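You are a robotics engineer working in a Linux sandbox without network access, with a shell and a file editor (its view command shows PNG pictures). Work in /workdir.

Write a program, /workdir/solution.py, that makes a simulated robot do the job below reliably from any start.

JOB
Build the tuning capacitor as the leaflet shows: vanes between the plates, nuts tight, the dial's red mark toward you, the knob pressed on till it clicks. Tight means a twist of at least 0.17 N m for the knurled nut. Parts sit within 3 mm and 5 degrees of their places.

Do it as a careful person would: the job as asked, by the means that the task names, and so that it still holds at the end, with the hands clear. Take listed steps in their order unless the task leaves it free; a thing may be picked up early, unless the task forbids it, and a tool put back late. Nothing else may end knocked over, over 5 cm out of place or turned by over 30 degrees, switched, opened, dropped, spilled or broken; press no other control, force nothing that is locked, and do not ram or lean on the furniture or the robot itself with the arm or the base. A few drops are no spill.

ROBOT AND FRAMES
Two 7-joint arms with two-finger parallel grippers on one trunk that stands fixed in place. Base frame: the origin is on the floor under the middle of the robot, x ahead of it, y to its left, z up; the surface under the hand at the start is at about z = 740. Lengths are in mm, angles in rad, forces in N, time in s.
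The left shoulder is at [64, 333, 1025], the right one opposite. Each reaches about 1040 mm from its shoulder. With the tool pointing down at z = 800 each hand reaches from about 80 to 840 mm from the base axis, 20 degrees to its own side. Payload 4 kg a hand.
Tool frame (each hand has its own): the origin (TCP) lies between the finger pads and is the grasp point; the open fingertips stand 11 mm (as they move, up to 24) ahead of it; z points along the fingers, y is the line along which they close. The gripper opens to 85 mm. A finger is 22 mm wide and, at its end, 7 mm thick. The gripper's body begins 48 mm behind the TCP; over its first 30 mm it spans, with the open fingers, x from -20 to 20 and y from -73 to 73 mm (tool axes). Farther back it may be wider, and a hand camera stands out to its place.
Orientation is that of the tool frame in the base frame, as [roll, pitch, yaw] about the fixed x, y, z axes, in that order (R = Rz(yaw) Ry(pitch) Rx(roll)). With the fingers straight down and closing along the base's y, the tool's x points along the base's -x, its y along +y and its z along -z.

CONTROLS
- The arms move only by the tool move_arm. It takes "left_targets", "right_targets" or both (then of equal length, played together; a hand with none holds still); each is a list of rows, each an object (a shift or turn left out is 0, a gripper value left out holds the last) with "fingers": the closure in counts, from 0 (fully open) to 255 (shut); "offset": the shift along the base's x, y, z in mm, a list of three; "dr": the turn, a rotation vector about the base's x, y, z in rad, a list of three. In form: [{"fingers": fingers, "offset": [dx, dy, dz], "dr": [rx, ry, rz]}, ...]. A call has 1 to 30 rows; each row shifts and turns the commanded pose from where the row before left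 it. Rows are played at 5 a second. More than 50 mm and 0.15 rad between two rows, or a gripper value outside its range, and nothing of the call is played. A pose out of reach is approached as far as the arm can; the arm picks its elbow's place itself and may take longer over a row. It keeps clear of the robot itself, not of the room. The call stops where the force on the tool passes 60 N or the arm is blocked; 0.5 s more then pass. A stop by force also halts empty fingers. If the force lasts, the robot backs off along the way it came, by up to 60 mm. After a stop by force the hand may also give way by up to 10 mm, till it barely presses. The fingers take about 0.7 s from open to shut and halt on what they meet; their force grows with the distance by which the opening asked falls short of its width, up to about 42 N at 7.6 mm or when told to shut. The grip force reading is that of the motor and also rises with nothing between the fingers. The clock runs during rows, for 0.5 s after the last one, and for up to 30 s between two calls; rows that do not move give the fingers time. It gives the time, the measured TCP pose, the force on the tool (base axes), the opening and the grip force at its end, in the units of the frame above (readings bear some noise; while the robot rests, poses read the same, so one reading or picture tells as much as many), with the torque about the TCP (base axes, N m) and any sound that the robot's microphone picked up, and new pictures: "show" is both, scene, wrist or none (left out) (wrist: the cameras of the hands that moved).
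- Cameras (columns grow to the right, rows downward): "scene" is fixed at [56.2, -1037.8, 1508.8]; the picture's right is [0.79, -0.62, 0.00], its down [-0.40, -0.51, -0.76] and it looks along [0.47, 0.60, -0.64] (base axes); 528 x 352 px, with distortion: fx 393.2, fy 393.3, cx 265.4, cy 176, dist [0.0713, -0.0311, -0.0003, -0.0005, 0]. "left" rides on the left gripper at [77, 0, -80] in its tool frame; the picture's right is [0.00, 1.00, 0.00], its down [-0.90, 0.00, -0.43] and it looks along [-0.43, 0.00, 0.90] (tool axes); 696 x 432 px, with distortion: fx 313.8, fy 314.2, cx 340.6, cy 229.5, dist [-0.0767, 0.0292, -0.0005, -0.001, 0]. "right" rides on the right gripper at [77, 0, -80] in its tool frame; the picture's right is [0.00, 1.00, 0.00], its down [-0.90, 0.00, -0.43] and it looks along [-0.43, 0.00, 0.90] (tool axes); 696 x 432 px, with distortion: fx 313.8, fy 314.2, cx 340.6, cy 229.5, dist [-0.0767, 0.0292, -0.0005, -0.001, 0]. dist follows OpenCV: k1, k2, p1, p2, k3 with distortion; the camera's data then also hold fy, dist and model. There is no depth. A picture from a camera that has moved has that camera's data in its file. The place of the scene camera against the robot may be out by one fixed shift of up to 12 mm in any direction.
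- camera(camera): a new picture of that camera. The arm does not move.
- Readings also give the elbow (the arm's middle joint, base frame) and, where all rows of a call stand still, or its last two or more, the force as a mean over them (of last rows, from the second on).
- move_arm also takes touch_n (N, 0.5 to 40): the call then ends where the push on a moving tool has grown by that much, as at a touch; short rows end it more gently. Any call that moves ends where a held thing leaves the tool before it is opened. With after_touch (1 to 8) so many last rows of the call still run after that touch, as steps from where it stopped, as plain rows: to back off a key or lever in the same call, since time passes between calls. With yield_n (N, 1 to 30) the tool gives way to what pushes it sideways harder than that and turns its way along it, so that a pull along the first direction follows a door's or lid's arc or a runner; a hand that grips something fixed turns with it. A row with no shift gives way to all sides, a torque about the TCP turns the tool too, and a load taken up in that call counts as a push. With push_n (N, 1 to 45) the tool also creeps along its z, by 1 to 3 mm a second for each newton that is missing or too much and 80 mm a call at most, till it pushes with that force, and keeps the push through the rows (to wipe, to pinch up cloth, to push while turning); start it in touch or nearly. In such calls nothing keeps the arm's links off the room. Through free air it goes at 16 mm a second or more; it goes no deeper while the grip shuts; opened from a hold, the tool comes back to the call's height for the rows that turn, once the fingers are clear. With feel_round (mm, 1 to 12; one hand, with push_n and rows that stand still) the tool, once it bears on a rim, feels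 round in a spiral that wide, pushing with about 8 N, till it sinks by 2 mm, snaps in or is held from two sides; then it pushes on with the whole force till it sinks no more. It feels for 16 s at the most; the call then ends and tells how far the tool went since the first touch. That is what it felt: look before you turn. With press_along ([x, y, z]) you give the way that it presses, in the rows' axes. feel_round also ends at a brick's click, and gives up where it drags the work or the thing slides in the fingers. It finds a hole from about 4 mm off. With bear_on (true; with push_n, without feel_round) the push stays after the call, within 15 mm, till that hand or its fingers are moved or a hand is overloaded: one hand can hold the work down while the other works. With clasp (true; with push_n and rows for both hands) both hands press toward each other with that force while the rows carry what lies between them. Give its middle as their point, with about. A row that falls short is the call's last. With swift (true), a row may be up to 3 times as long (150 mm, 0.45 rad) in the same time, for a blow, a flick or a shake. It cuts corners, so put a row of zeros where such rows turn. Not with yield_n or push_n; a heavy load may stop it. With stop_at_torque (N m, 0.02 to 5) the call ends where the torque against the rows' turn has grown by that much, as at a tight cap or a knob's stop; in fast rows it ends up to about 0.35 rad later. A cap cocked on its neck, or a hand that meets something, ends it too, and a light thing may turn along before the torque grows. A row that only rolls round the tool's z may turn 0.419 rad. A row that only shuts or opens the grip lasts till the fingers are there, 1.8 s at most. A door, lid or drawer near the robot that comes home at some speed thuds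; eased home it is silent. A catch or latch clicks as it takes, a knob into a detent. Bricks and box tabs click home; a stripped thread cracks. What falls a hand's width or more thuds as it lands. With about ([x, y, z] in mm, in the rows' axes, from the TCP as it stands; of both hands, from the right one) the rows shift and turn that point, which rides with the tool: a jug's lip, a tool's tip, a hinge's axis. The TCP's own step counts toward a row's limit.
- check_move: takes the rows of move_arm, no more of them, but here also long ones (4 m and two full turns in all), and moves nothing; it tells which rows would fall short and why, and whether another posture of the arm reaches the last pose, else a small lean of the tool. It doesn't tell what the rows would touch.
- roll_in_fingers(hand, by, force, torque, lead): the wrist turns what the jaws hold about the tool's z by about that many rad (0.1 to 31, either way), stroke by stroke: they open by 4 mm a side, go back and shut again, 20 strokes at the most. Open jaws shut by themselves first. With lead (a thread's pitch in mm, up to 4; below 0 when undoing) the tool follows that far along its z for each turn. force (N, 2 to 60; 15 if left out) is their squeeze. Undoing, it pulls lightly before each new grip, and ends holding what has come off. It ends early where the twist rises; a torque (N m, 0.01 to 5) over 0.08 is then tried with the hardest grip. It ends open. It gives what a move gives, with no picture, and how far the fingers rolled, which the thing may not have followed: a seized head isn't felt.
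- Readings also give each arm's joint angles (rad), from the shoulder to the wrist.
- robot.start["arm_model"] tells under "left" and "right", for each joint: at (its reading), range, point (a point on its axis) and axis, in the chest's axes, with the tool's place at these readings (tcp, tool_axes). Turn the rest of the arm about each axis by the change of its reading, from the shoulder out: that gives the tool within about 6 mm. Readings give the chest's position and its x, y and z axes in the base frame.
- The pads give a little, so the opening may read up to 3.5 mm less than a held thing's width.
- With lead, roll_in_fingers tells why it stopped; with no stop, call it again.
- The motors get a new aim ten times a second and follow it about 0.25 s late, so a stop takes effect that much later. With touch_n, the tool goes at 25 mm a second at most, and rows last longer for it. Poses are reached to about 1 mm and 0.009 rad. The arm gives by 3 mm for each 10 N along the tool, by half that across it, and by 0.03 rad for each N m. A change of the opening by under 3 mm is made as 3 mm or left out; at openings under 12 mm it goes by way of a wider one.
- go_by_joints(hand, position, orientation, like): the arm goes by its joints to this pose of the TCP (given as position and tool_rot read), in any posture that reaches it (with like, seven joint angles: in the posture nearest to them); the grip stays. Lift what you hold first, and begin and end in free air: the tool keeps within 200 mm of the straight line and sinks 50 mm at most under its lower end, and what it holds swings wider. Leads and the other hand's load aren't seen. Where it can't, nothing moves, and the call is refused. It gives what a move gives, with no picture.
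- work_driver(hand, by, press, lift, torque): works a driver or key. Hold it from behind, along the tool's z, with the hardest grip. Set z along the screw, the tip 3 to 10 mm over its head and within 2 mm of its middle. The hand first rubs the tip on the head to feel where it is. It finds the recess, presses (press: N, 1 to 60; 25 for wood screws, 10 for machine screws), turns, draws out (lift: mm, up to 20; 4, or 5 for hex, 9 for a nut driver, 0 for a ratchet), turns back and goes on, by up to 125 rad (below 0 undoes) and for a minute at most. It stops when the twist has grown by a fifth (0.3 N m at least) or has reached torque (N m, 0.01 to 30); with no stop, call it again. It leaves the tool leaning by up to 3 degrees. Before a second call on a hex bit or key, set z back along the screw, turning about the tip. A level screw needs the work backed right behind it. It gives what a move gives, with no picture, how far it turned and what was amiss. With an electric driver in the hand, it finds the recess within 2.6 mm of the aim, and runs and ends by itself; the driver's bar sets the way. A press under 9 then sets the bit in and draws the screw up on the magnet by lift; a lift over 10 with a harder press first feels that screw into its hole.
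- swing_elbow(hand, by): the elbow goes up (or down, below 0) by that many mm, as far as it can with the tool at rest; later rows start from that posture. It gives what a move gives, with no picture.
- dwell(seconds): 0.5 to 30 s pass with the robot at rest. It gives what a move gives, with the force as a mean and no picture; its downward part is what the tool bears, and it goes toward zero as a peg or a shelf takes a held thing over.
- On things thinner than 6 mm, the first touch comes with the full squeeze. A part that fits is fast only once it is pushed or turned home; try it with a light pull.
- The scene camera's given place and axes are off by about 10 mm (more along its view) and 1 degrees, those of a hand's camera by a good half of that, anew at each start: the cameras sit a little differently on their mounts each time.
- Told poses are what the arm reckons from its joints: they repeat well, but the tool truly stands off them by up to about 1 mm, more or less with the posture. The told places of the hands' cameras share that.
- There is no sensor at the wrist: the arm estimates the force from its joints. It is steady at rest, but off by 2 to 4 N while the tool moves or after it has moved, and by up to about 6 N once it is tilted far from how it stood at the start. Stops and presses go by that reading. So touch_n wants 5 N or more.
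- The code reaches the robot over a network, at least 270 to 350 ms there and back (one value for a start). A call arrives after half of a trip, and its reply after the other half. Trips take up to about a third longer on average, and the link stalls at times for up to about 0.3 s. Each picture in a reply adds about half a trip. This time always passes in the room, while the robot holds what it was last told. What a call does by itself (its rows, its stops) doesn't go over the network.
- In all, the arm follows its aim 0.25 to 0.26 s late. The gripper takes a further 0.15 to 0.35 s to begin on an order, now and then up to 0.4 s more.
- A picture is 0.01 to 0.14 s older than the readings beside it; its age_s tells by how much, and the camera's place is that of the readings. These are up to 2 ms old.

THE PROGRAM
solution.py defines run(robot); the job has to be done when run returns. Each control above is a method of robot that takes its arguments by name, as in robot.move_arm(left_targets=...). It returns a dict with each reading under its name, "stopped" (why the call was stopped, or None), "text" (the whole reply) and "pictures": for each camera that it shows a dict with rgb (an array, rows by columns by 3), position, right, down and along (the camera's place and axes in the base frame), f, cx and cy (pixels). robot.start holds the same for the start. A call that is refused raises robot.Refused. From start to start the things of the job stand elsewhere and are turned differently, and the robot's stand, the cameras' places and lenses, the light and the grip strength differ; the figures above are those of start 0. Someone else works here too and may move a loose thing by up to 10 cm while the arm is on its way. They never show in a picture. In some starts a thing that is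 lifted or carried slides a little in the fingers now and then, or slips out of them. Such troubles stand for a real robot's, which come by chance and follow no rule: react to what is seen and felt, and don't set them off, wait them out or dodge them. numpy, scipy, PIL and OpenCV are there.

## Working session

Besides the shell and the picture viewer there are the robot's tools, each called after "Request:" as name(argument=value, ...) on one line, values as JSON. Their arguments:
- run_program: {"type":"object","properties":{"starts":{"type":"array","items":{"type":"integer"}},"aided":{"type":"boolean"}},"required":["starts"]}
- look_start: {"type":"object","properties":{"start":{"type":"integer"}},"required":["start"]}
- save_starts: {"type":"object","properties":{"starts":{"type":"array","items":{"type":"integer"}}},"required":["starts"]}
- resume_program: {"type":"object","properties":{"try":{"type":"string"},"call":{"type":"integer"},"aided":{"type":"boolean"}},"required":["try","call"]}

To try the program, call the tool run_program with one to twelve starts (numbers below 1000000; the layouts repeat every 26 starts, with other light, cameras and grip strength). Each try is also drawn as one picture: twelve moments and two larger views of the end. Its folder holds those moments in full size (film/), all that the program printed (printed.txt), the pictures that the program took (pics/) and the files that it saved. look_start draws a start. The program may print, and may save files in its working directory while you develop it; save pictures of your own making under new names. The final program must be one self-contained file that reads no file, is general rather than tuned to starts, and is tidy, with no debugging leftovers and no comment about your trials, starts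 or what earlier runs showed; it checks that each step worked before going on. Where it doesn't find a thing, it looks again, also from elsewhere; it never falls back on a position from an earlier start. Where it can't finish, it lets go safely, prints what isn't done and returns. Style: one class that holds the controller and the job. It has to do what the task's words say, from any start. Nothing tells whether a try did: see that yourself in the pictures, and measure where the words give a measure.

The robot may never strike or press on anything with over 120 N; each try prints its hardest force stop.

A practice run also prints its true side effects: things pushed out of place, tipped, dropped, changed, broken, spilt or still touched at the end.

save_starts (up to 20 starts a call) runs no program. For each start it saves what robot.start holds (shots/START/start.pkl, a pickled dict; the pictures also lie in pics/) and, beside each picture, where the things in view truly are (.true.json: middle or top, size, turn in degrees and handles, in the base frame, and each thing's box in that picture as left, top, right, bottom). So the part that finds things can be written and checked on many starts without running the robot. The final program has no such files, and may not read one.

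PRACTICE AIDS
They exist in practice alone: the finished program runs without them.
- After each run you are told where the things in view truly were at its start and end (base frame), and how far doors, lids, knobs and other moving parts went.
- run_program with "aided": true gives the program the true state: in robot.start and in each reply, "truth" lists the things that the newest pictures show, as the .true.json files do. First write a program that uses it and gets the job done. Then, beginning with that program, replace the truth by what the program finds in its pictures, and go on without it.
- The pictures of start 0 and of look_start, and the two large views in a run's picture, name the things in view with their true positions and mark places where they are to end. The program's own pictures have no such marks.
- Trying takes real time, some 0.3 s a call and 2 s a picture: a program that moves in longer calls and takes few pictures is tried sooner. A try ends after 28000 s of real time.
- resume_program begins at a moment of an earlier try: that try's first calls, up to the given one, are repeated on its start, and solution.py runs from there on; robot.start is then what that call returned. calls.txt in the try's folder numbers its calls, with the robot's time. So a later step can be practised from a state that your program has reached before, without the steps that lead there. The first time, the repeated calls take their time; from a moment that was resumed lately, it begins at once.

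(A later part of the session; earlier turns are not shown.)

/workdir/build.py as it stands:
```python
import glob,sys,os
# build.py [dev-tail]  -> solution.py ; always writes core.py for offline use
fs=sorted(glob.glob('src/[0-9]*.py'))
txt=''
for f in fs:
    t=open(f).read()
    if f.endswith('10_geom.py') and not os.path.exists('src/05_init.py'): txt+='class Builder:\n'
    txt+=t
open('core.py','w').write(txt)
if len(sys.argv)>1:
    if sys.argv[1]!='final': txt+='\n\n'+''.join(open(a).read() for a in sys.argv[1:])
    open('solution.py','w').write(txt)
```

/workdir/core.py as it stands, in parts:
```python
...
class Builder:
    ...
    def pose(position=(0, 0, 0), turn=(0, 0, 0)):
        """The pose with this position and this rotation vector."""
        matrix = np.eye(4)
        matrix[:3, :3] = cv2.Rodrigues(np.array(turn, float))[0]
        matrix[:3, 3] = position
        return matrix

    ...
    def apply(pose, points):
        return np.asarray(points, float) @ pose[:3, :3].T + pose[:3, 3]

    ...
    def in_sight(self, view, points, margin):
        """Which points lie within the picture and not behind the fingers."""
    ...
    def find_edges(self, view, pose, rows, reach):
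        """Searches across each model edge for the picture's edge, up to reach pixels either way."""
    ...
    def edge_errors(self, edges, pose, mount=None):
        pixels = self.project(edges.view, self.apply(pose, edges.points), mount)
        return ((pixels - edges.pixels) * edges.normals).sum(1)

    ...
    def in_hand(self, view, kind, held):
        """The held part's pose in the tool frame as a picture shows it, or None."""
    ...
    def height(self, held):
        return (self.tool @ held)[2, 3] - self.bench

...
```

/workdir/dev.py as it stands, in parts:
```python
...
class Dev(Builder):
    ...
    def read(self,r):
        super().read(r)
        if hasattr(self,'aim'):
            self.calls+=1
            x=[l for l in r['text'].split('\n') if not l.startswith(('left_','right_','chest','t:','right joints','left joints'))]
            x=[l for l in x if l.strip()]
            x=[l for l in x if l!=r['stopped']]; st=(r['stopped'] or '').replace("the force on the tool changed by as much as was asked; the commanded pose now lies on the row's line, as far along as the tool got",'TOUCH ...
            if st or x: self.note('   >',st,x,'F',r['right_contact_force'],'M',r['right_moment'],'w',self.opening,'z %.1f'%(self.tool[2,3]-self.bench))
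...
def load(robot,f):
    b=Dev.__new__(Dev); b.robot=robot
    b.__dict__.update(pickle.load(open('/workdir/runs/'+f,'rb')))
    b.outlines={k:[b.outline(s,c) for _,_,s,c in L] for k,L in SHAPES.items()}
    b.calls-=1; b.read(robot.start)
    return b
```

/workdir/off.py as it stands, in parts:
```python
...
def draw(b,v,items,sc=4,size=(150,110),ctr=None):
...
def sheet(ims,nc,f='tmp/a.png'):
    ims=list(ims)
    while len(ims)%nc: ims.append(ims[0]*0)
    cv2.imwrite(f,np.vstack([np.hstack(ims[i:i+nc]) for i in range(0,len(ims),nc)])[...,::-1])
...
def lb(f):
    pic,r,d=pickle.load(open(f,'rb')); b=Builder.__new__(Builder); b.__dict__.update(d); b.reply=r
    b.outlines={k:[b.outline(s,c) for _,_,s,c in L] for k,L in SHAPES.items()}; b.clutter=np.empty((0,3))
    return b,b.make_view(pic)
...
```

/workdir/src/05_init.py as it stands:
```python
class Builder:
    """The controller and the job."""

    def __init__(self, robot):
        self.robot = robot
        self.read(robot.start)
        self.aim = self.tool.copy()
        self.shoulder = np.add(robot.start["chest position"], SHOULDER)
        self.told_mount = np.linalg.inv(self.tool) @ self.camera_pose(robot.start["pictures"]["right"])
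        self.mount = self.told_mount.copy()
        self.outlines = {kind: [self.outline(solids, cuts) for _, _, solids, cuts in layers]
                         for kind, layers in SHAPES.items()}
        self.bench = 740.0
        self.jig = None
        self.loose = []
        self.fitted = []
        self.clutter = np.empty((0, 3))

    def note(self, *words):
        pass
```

```bash
cd /workdir; cat runs/016_start0/printed.txt | cut -c1-250
```

```text
[278 t685] seated nut 0.93 [ 0.03 -0.08 -1.21 -0.46  0.33 -0.  ]
[280 t689] approach nut [ 532.93 -778.3   739.66    0.      0.      0.  ] [ 533.03 -778.32  739.58    0.      0.      0.  ] 1.76 29.60 0.00 3
[284 t696] take nut [   0.09    0.06   31.42  127.23 -127.23   -0.15] 23.60 [ 0.48  0.23  0.12 -0.21  0.23 -0.22]
[288 t703] in hand nut 0.87 [ 0.12 -0.3  -0.26 -1.32  0.04  0.46]
[288 t703] jig 0.91 [0.53 0.05 0.   0.   0.   0.05]
[290 t705] aligned [-0.7  -0.6   0.09  0.02  0.23  0.02]
[291 t708] down 85.03 [18.13 36.84 85.03 -0.23  0.11  0.03]
[292 t770]    >  (fingers rolled: 14.835 strokes: 6) F (-1.90 2.50 0.90) M (-0.46 -0.29 -0.07) w 35.50 z 115.3
[293 t840]    >  (fingers rolled: 15.708 strokes: 6) F (-0.30 0.50 -1.10) M (0.02 0.09 -0.03) w 35.50 z 114.8
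[294 t892]    > the twist at the wrist rose to the torque asked for (fingers rolled: 7.854 strokes: 5 stopped: the twist at the wrist rose to the torque asked for) F (0.50 1.00 0.70) M (-0.16 0.19 0.08) w 35.10 z 115.9
[296 t894] seated nut 0.84 [ 0.15 -0.08 -1.57 -1.09  0.   -0.01]
[298 t899] approach dial [ 606.2  -721.83  739.25    0.      0.     91.2 ] [ 605.8  -721.57  738.99    0.      0.     91.43] 1.96 28.99 0.00 2
[302 t906] take dial [   0.19   -0.13   27.71 -127.32  127.2     0.42] 18.10 [ 0.3  -0.26  0.09  0.09 -0.   -0.17]
[306 t914] in hand dial 0.81 [-0.05  2.06 -2.32  1.38  0.33  1.06]
[306 t914] jig 0.95 [ 0.07 -0.71  0.    0.    0.   -0.03]
[308 t916] aligned [-0.14  0.46  0.05 -0.04  0.11 -0.15]
[309 t919]    > stopped in row 8: TOUCH () F (-0.90 1.80 1.40) M (-0.01 -0.11 -0.06) w 18.10 z 127.8
[309 t919] lowered 97.75 [ 0.02  0.8  97.75  0.12 -0.01  0.17]
[312 t928]    > stopped in row 10: TOUCH () F (-1.20 5.10 3.70) M (-0.20 0.02 0.11) w 18.10 z 115.0
[312 t928] lowered 84.95 [-0.15  1.14 84.95  0.4  -0.25 -0.22]
[315 t936] lowered 84.85 [ 0.16  1.19 84.85  0.29 -0.08 -0.11]
[318 t944] lowered 84.95 [-0.12  1.18 84.95  0.29 -0.3  -0.11]
[321 t952] lowered 86.15 [ 0.45  1.02 86.15  0.17 -0.24 -0.11]
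[322 t952] in hand dial 0.85 [-0.1   0.3  -0.19  0.53 -0.05 -0.09]
[322 t952] threaded 85.96 [ 0.34  1.32 85.96  0.71 -0.29 -0.18]
[325 t957] in hand dial 0.83 [ 0.08 -0.37  0.4  -0.08  0.2   0.04]
[325 t957] jig 0.96 [ 0.03 -0.56  0.    0.    0.   -0.  ]
[327 t960] aligned [ 0.76 -0.36 -1.82  0.03  0.12 -0.13]
[328 t962]    > stopped in row 8: TOUCH () F (-1.40 0.70 3.60) M (-0.07 -0.03 -0.04) w 18.10 z 129.6
[328 t962] lowered 99.74 [-0.08 -1.83 99.74 -0.12  0.09  0.13]
[331 t970]    > stopped in row 4: TOUCH () F (-1.40 0.40 2.20) M (-0.08 -0.01 -0.05) w 18.10 z 129.6
[331 t970] lowered 99.74 [ 0.32 -1.23 99.74 -0.12  0.09  0.13]
[334 t979]    > stopped in row 5: TOUCH () F (-0.90 2.40 1.30) M (-0.13 0.00 -0.03) w 18.10 z 129.2
[334 t979] lowered 99.34 [ 0.44 -0.95 99.34  0.05 -0.14  0.13]
[337 t987]    > stopped in row 4: TOUCH () F (-1.50 3.10 0.90) M (-0.22 -0.21 -0.07) w 18.10 z 128.8
[337 t987] lowered 98.94 [ 0.33 -0.61 98.94 -0.07 -0.31  0.25]
[340 t996]    > stopped in row 4: TOUCH () F (-0.20 4.90 1.90) M (-0.34 -0.10 -0.11) w 18.10 z 128.7
[340 t996] lowered 98.84 [ 0.21 -0.74 98.84  0.05 -0.08  0.36]
[341 t997] in hand dial 0.78 [ 0.06 -0.07  0.23  0.97 -0.13  0.14]
[341 t997] threaded 99.28 [ 0.18 -1.04 99.28  0.98 -0.24  0.48]
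[344 t1000] in hand dial 0.81 [-0.    0.07 -0.13 -0.05 -0.29 -0.62]
[344 t1000] jig 0.97 [ 0.2  -0.52  0.    0.    0.    0.  ]
[346 t1003] aligned [-0.15  0.29 -0.34  0.    0.05  0.26]
[347 t1007] lowered 84.74 [ 0.62  1.24 84.74  0.18 -0.01 -0.14]
[350 t1014] lowered 84.64 [ 0.59  1.3  84.64  0.29 -0.14 -0.13]
[353 t1022] lowered 83.84 [ 0.62  1.4  83.84  0.29 -0.02 -0.19]
[354 t1023] in hand dial 0.76 [-0.11  0.15 -0.    0.41  0.32 -0.48]
[354 t1023] threaded 83.83 [ 0.52  1.49 83.83  0.58  0.29 -0.62]
[356 t1026] lowered 83.83 [ 0.41  1.6  83.83  0.41  0.31 -0.74]
[359 t1033] lowered 84.23 [ 0.51  1.6  84.23  0.41  0.31 -0.74]
[362 t1041] lowered 85.63 [ 0.91  1.1  85.63  0.41  0.31 -0.74]
[365 t1045] seated dial 0.82 [ 0.31 -0.14 -0.78 -0.29 -0.41 -0.  ]
[367 t1050] approach knob [ 665.51 -780.01  739.73    0.      0.      0.  ] [ 665.39 -780.9   739.72    0.      0.      0.  ] 1.80 50.00 0.08 1
[371 t1057] take knob [   0.33    0.04   28.92 -124.93  124.93   -5.91] 27.60 [-0.55 -0.    0.42  0.11 -0.16  0.09]
[378 t1070] approach knob [ 584.87 -720.11  739.79    0.      0.     49.91] [ 585.01 -720.72  739.78    0.      0.     49.91] 1.68 50.00 0.00 1
[382 t1077] take knob [   0.26   -0.34   28.02 -127.27  127.27    0.03] 27.60 [ 0.09  0.43 -0.21 -0.02 -0.    0.13]
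[386 t1084] in hand knob 0.52 [-0.18  1.32 -2.33  0.47 -0.19  0.62]
[386 t1084] jig 1.00 [ 0.14 -0.57  0.    0.    0.   -0.  ]
[388 t1086] aligned [ 0.01  0.45  0.65 -0.16  0.04  0.09]
[389 t1090] down 90.55 [ 0.43  0.1  90.55 -0.04  0.11 -0.1 ]
```

```bash
cd /workdir && python3 build.py && cat > t7.py <<'EOF'
from off import *
ims=[]
for f,kind,h in (('v306','dial',None),('v386','knob',None)):
    b,v=lb(f'runs/016_start0/{f}.pkl')
    held={'dial':b.pose((0.19,-0.13,27.71),np.radians((-127.32,127.2,0.42))),'knob':b.pose((0.26,-0.34,28.02),np.radians((-127.27,127.27,0.03)))}[kind]
    ims.append(draw(b,v,[(kind,v.tool@held)],sc=4,size=(170,150)))
    h2=b.in_hand(v,kind,held)
    ims.append(draw(b,v,[(kind,v.tool@h2)],sc=4,size=(170,150)))
sheet(ims,2)
EOF
python3 t7.py
```

```text
(no output)
```

View /workdir/tmp/a.png

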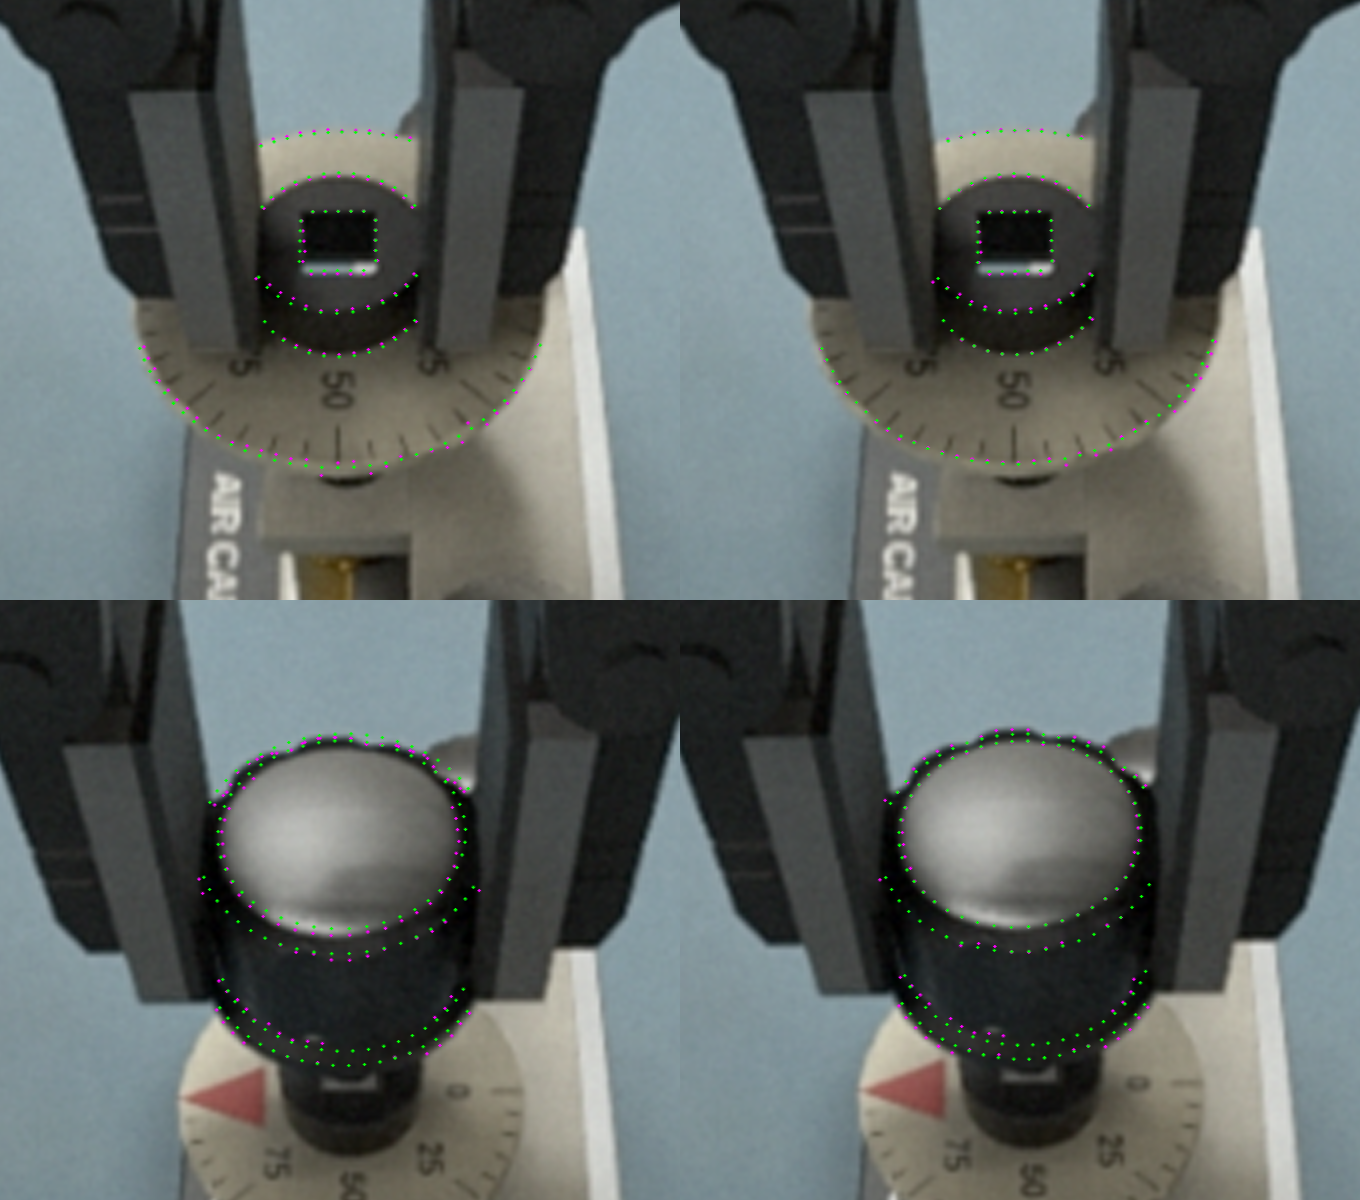

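```bash
cd /workdir && ls runs/016_start0/*.pkl | tail -22 | tr '\n' ' '; grep "in hand" runs/011_start0/printed.txt; cat > tail_n.py <<'EOF'
def run(robot):
    b=load(robot,'016_start0/state390.pkl')
    held=b.held
    def st(tag):
        r=b.reply
        print(tag,'h %.1f'%(b.height(held)+2.33),'F',r['right_contact_force'],'w',b.opening,{k:v for k,v in r.items() if not k.startswith(('left','right','chest','text','truth','pictures'))},[ (t['centre'],t['foot_top_z']) for t in r.get('truth',[]) if 'knob' in t['name']][:1])
    for i in range(12):
        b.read(robot.move_arm(right_targets=[{'offset':[0,0,-1]},{},{}],show='wrist' if i%3==2 else 'none')); st(i)
EOF
python3 build.py dev.py tail_n.py
```

```text
runs/016_start0/state296.pkl runs/016_start0/state365.pkl runs/016_start0/state388.pkl runs/016_start0/state390.pkl runs/016_start0/v278.pkl runs/016_start0/v280.pkl runs/016_start0/v288.pkl runs/016_start0/v296.pkl runs/016_start0/v298.pkl runs/016_start0/v306.pkl runs/016_start0/v322.pkl runs/016_start0/v325.pkl runs/016_start0/v341.pkl runs/016_start0/v344.pkl runs/016_start0/v354.pkl runs/016_start0/v365.pkl runs/016_start0/v367.pkl runs/016_start0/v378.pkl runs/016_start0/v386.pkl runs/016_start0/v390.pkl [36 t82] in hand plate 0.84 [ 0.54 -0.01 -0.78  0.97 -2.    0.27]
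[40 t88] in hand plate 0.87 [ 0.13 -0.24  0.61 -0.58 -0.16  0.1 ]
[55 t114] in hand vane 0.82 [-0.27 -0.6  -0.31 -0.41  0.51 -0.03]
[59 t122] in hand vane 0.87 [ 0.09  0.34 -0.52  0.7   0.14 -0.31]
[74 t149] in hand plate 0.80 [-0.06 -0.12 -0.81  0.59 -0.4   0.45]
[78 t154] in hand plate 0.85 [ 0.06 -0.07  0.19 -0.19 -0.1  -0.04]
[93 t181] in hand vane 0.84 [-0.19 -0.43  0.32 -0.37  0.08  0.6 ]
[97 t188] in hand vane 0.74 [ 0.32  1.31 -1.96  1.35 -0.37 -5.97]
[112 t214] in hand plate 0.81 [ 0.58  0.39 -0.64  0.93 -0.96 -0.08]
[116 t220] in hand plate 0.86 [ 0.14 -0.16  0.3  -0.26 -0.45 -0.02]
[131 t248] in hand vane 0.81 [ 0.64 -0.1  -0.27 -0.22  0.67 -0.74]
[135 t255] in hand vane 0.78 [ 0.03  0.29 -0.42  0.35  1.16 -4.91]
[150 t282] in hand plate 0.82 [-0.25  0.15 -0.69  0.86  1.67  0.48]
[154 t288] in hand plate 0.84 [-0.02  0.1  -0.27  0.23 -0.07 -0.  ]
[169 t313] in hand vane 0.82 [ 0.63 -0.4  -1.32  0.26 -0.73 -0.51]
[173 t321] in hand vane 0.89 [-0.02  0.1   0.03 -0.35  0.    0.48]
[188 t347] in hand plate 0.87 [-0.02 -0.86 -0.96  1.23 -1.35  0.07]
[192 t352] in hand plate 0.88 [ 0.15 -0.04  0.21 -0.3  -0.1  -0.03]
[207 t377] in hand vane 0.86 [ 0.52 -0.33 -0.34 -0.71 -0.13 -0.19]
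[211 t385] in hand vane 0.86 [ 0.03  0.38 -0.44  0.43 -0.41  0.36]
[226 t410] in hand plate 0.83 [ 0.28 -0.73  0.84 -0.14 -1.31 -0.08]
[230 t416] in hand plate 0.89 [ 0.25  0.28 -0.71  0.77 -0.12  0.16]
[245 t447] in hand bridge 0.95 [-0.11 -0.41 -0.68  0.19  0.69  0.08]
[249 t454] in hand bridge 0.95 [-0.03  0.14 -0.2   0.14  0.13  0.02]
```

Request:
resume_program(try="016_start0", call=390, aided=true)

```text
start 0: the program ran to its end; ended at 1110 s after 12 calls; force stops 0; side effects: tc knob is still touched; picture: runs/017_start0/film.png
truly, at the start (base frame, mm): stator plate middle [449.0, -380.0, 745.0], turned -79.0 degrees; rotor vane middle [428.0, -633.0, 745.0], turned -116.0 degrees; stator plate middle [352.0, -306.0, 745.0], turned -72.0 degrees; rotor vane middle [354.0, -602.0, 745.0], turned -122.0 degrees; stator plate middle [517.0, -376.0, 745.0], turned -92.0 degrees; rotor vane middle [542.0, -636.0, 745.0], turned -112.0 degrees; stator plate middle [494.0, -242.0, 745.0], turned -67.0 degrees; rotor vane middle [473.0, -718.0, 745.0], turned -86.0 degrees; stator plate middle [618.0, -406.0, 745.0], turned -80.0 degrees; rotor vane middle [620.0, -646.0, 745.0], turned -57.0 degrees; stator plate middle [614.0, -252.0, 745.0], turned -74.0 degrees; ceramic bridge middle [419.0, -497.0, 746.0], turned 80.0 degrees; tuning dial middle [606.0, -722.0, 745.0], turned 2.0 degrees; knurled nut middle [400.0, -718.0, 748.0], turned 102.0 degrees; knurled nut middle [533.0, -778.0, 748.0], turned 104.0 degrees; tuning knob middle [665.0, -781.0, 749.0], turned 20.0 degrees
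truly, at the end (base frame, mm): stator plate middle [543.0, -520.0, 778.0], turned -90.0 degrees; rotor vane middle [533.0, -520.0, 781.0], turned -91.0 degrees; stator plate middle [543.0, -520.0, 787.0], turned -90.0 degrees; rotor vane middle [534.0, -520.0, 799.0], turned -90.0 degrees; stator plate middle [543.0, -520.0, 760.0], turned -90.0 degrees; rotor vane middle [534.0, -520.0, 772.0], turned -90.0 degrees; stator plate middle [543.0, -520.0, 796.0], turned -90.0 degrees; stator plate middle [543.0, -520.0, 769.0], turned -90.0 degrees; rotor vane middle [533.0, -520.0, 790.0], turned -90.0 degrees; stator plate middle [543.0, -520.0, 805.0], turned -90.0 degrees; ceramic bridge middle [534.0, -520.0, 815.0], turned -90.0 degrees; tuning dial middle [525.0, -520.0, 825.0], turned -88.0 degrees; knurled nut middle [543.0, -557.0, 829.0], turned 13.0 degrees; knurled nut middle [543.0, -483.0, 829.0], turned 43.0 degrees; tuning knob middle [525.0, -520.0, 840.0], turned -32.0 degrees; tuning capacitor leaflet middle [811.0, -491.0, 873.0], turned -76.0 degrees
0 h 92.7 F [-1.2, 4.1, 5.5] w 27.6 {'stopped': None, 't': 1093.1} [([525.0, -520.0, 841.0], [832.0, 851.0])]
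1 h 92.7 F [-1.6, 4.4, 7.3] w 27.6 {'stopped': None, 't': 1094.6} [([525.0, -520.0, 841.0], [832.0, 851.0])]
2 h 92.7 F [-2.2, 4.4, 9.1] w 27.6 {'stopped': None, 't': 1096.0} [([525.0, -520.0, 841.0], [832.0, 851.0])]
3 h 92.6 F [-2.5, 4.7, 11.1] w 27.6 {'stopped': None, 't': 1097.6} [([525.0, -520.0, 841.0], [832.0, 851.0])]
4 h 92.6 F [-3.3, 4.9, 12.7] w 27.6 {'stopped': None, 't': 1099.1} [([525.0, -520.0, 841.0], [832.0, 850.0])]
5 h 92.6 F [-3.6, 5.1, 14.7] w 27.6 {'stopped': None, 't': 1100.5} [([525.0, -520.0, 841.0], [832.0, 850.0])]
6 h 92.5 F [-4.2, 5.4, 16.2] w 27.6 {'stopped': None, 't': 1102.1} [([525.0, -520.0, 841.0], [832.0, 850.0])]
[398 t1104]    >  (heard: snap) F (-3.30 6.60 16.70) M (-0.43 0.27 0.10) w 27.60 z 119.7
7 h 91.7 F [-3.3, 6.6, 16.7] w 27.6 {'stopped': None, 't': 1103.6, 'heard': 'snap'} [([525.0, -520.0, 840.0], [831.0, 849.0])]
8 h 91.7 F [-3.6, 6.6, 18.4] w 27.6 {'stopped': None, 't': 1105.0} [([525.0, -520.0, 840.0], [831.0, 849.0])]
9 h 91.6 F [-5.5, 7.7, 20.5] w 27.6 {'stopped': None, 't': 1106.6} [([525.0, -520.0, 840.0], [831.0, 849.0])]
10 h 91.6 F [-4.7, 6.8, 22.2] w 27.6 {'stopped': None, 't': 1108.0} [([525.0, -520.0, 840.0], [831.0, 849.0])]
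11 h 91.5 F [-4.7, 6.7, 21.5] w 27.6 {'stopped': None, 't': 1109.5} [([525.0, -520.0, 840.0], [831.0, 849.0])]
```

```bash
cd /workdir; cat runs/017_start0/printed.txt | cut -c1-250
```

```text
0 h 92.7 F [-1.2, 4.1, 5.5] w 27.6 {'stopped': None, 't': 1093.1} [([525.0, -520.0, 841.0], [832.0, 851.0])]
1 h 92.7 F [-1.6, 4.4, 7.3] w 27.6 {'stopped': None, 't': 1094.6} [([525.0, -520.0, 841.0], [832.0, 851.0])]
2 h 92.7 F [-2.2, 4.4, 9.1] w 27.6 {'stopped': None, 't': 1096.0} [([525.0, -520.0, 841.0], [832.0, 851.0])]
3 h 92.6 F [-2.5, 4.7, 11.1] w 27.6 {'stopped': None, 't': 1097.6} [([525.0, -520.0, 841.0], [832.0, 851.0])]
4 h 92.6 F [-3.3, 4.9, 12.7] w 27.6 {'stopped': None, 't': 1099.1} [([525.0, -520.0, 841.0], [832.0, 850.0])]
5 h 92.6 F [-3.6, 5.1, 14.7] w 27.6 {'stopped': None, 't': 1100.5} [([525.0, -520.0, 841.0], [832.0, 850.0])]
6 h 92.5 F [-4.2, 5.4, 16.2] w 27.6 {'stopped': None, 't': 1102.1} [([525.0, -520.0, 841.0], [832.0, 850.0])]
[398 t1104]    >  (heard: snap) F (-3.30 6.60 16.70) M (-0.43 0.27 0.10) w 27.60 z 119.7
7 h 91.7 F [-3.3, 6.6, 16.7] w 27.6 {'stopped': None, 't': 1103.6, 'heard': 'snap'} [([525.0, -520.0, 840.0], [831.0, 849.0])]
8 h 91.7 F [-3.6, 6.6, 18.4] w 27.6 {'stopped': None, 't': 1105.0} [([525.0, -520.0, 840.0], [831.0, 849.0])]
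9 h 91.6 F [-5.5, 7.7, 20.5] w 27.6 {'stopped': None, 't': 1106.6} [([525.0, -520.0, 840.0], [831.0, 849.0])]
10 h 91.6 F [-4.7, 6.8, 22.2] w 27.6 {'stopped': None, 't': 1108.0} [([525.0, -520.0, 840.0], [831.0, 849.0])]
11 h 91.5 F [-4.7, 6.7, 21.5] w 27.6 {'stopped': None, 't': 1109.5} [([525.0, -520.0, 840.0], [831.0, 849.0])]
```

```bash
cd /workdir && cat > t8.py <<'EOF'
from off import *
import sys
def radial(b,v,kind,pose,r,z,reach=3,cov=()):
    # measured edge radius of circle (r,z) per angle
    a=np.linspace(0,2*np.pi,48,endpoint=False)
    rows=np.column_stack([r*np.cos(a),r*np.sin(a),0*a+z,-np.sin(a),np.cos(a),0*a,np.cos(a),np.sin(a),0*a])
    P=b.apply(pose,rows[:,:3]); ok=b.in_sight(v,P,1.0)
    rows=rows[ok]; e=b.find_edges(v,pose,rows,reach)
    return rows,e
from scipy.optimize import least_squares
def fitc(sets,r0,z0,sel=None,fixed=None):
    # sets: (b,v,pose); free per-view xy, shared r,z
    E=[]
    for b,v,pose in sets:
        rows,e=radial(b,v,None,pose,r0,z0); E.append((b,v,pose,rows,e))
    def res(p):
        out=[]
        for i,(b,v,pose,rows,e) in enumerate(E):
            e.points=np.column_stack([rows[:,6:8]*p[0],0*rows[:,0]+p[1]])
            out.append(b.edge_errors(e,b.pose((p[2+2*i],p[3+2*i],0))@pose)*e.weight)
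        out.append(p[2:]*0.5)
        return np.concatenate(out)
    r=least_squares(res,np.r_[r0,z0,np.zeros(2*len(E))],loss='soft_l1',f_scale=.3)
    print((r0,z0),'->',r.x.round(2),'med',np.median(abs(r.fun)).round(2))
R='runs/016_start0/'
sets=[]
b,v=lb(R+'v367.pkl'); sets.append((b,v,b.pose((665.39,-780.9,739.72))))
b,v=lb(R+'v378.pkl'); sets.append((b,v,b.pose((585.01,-720.72,739.78))))
b,v=lb(R+'v386.pkl'); sets.append((b,v,v.tool@b.pose((0.26,0,28.02),np.radians((-127.27,127.27,0.03)))))
for r,z in((11.6,19),(11.9,18),(13.6,18),(15.3,0)): fitc(sets,r,z)
ims=[draw(b,v,[('knob',p)],sc=6,size=(110,110)) for b,v,p in sets]
sets=[]
b,v=lb(R+'v298.pkl'); sets.append((b,v,b.pose((605.8,-721.57,739.7),(0,0,np.radians(91.43)))))
b,v=lb(R+'v306.pkl'); sets.append((b,v,v.tool@b.pose((0.19,0,27.3),np.radians((-127.32,127.2,0.42)))))
for r,z in((22,1.6),(9,9)): fitc(sets,r,z)
ims+=[draw(b,v,[('dial',p)],sc=5,size=(132,132)) for b,v,p in sets]
sheet(ims,3)
EOF
python3 t8.py
```

```text
(11.6, 19) -> [10.92 24.58  2.08 -1.57  2.66 -2.05  0.38 -5.31] med 0.12
(11.9, 18) -> [11.39 18.49 -0.27  0.21 -0.26  0.2   0.19 -0.41] med 0.08
(13.6, 18) -> [13.68 17.33 -0.36  0.21 -0.43  0.41  0.12 -0.1 ] med 0.32
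(15.3, 0) -> [15.53  0.04 -0.48  0.3  -0.45  0.3   0.2   0.2 ] med 0.19
(22, 1.6) -> [21.77  2.16  0.69  0.07  0.56 -0.47] med 0.12
(9, 9) -> [ 8.75  8.29  0.22 -0.    0.04  0.19] med 0.12
```

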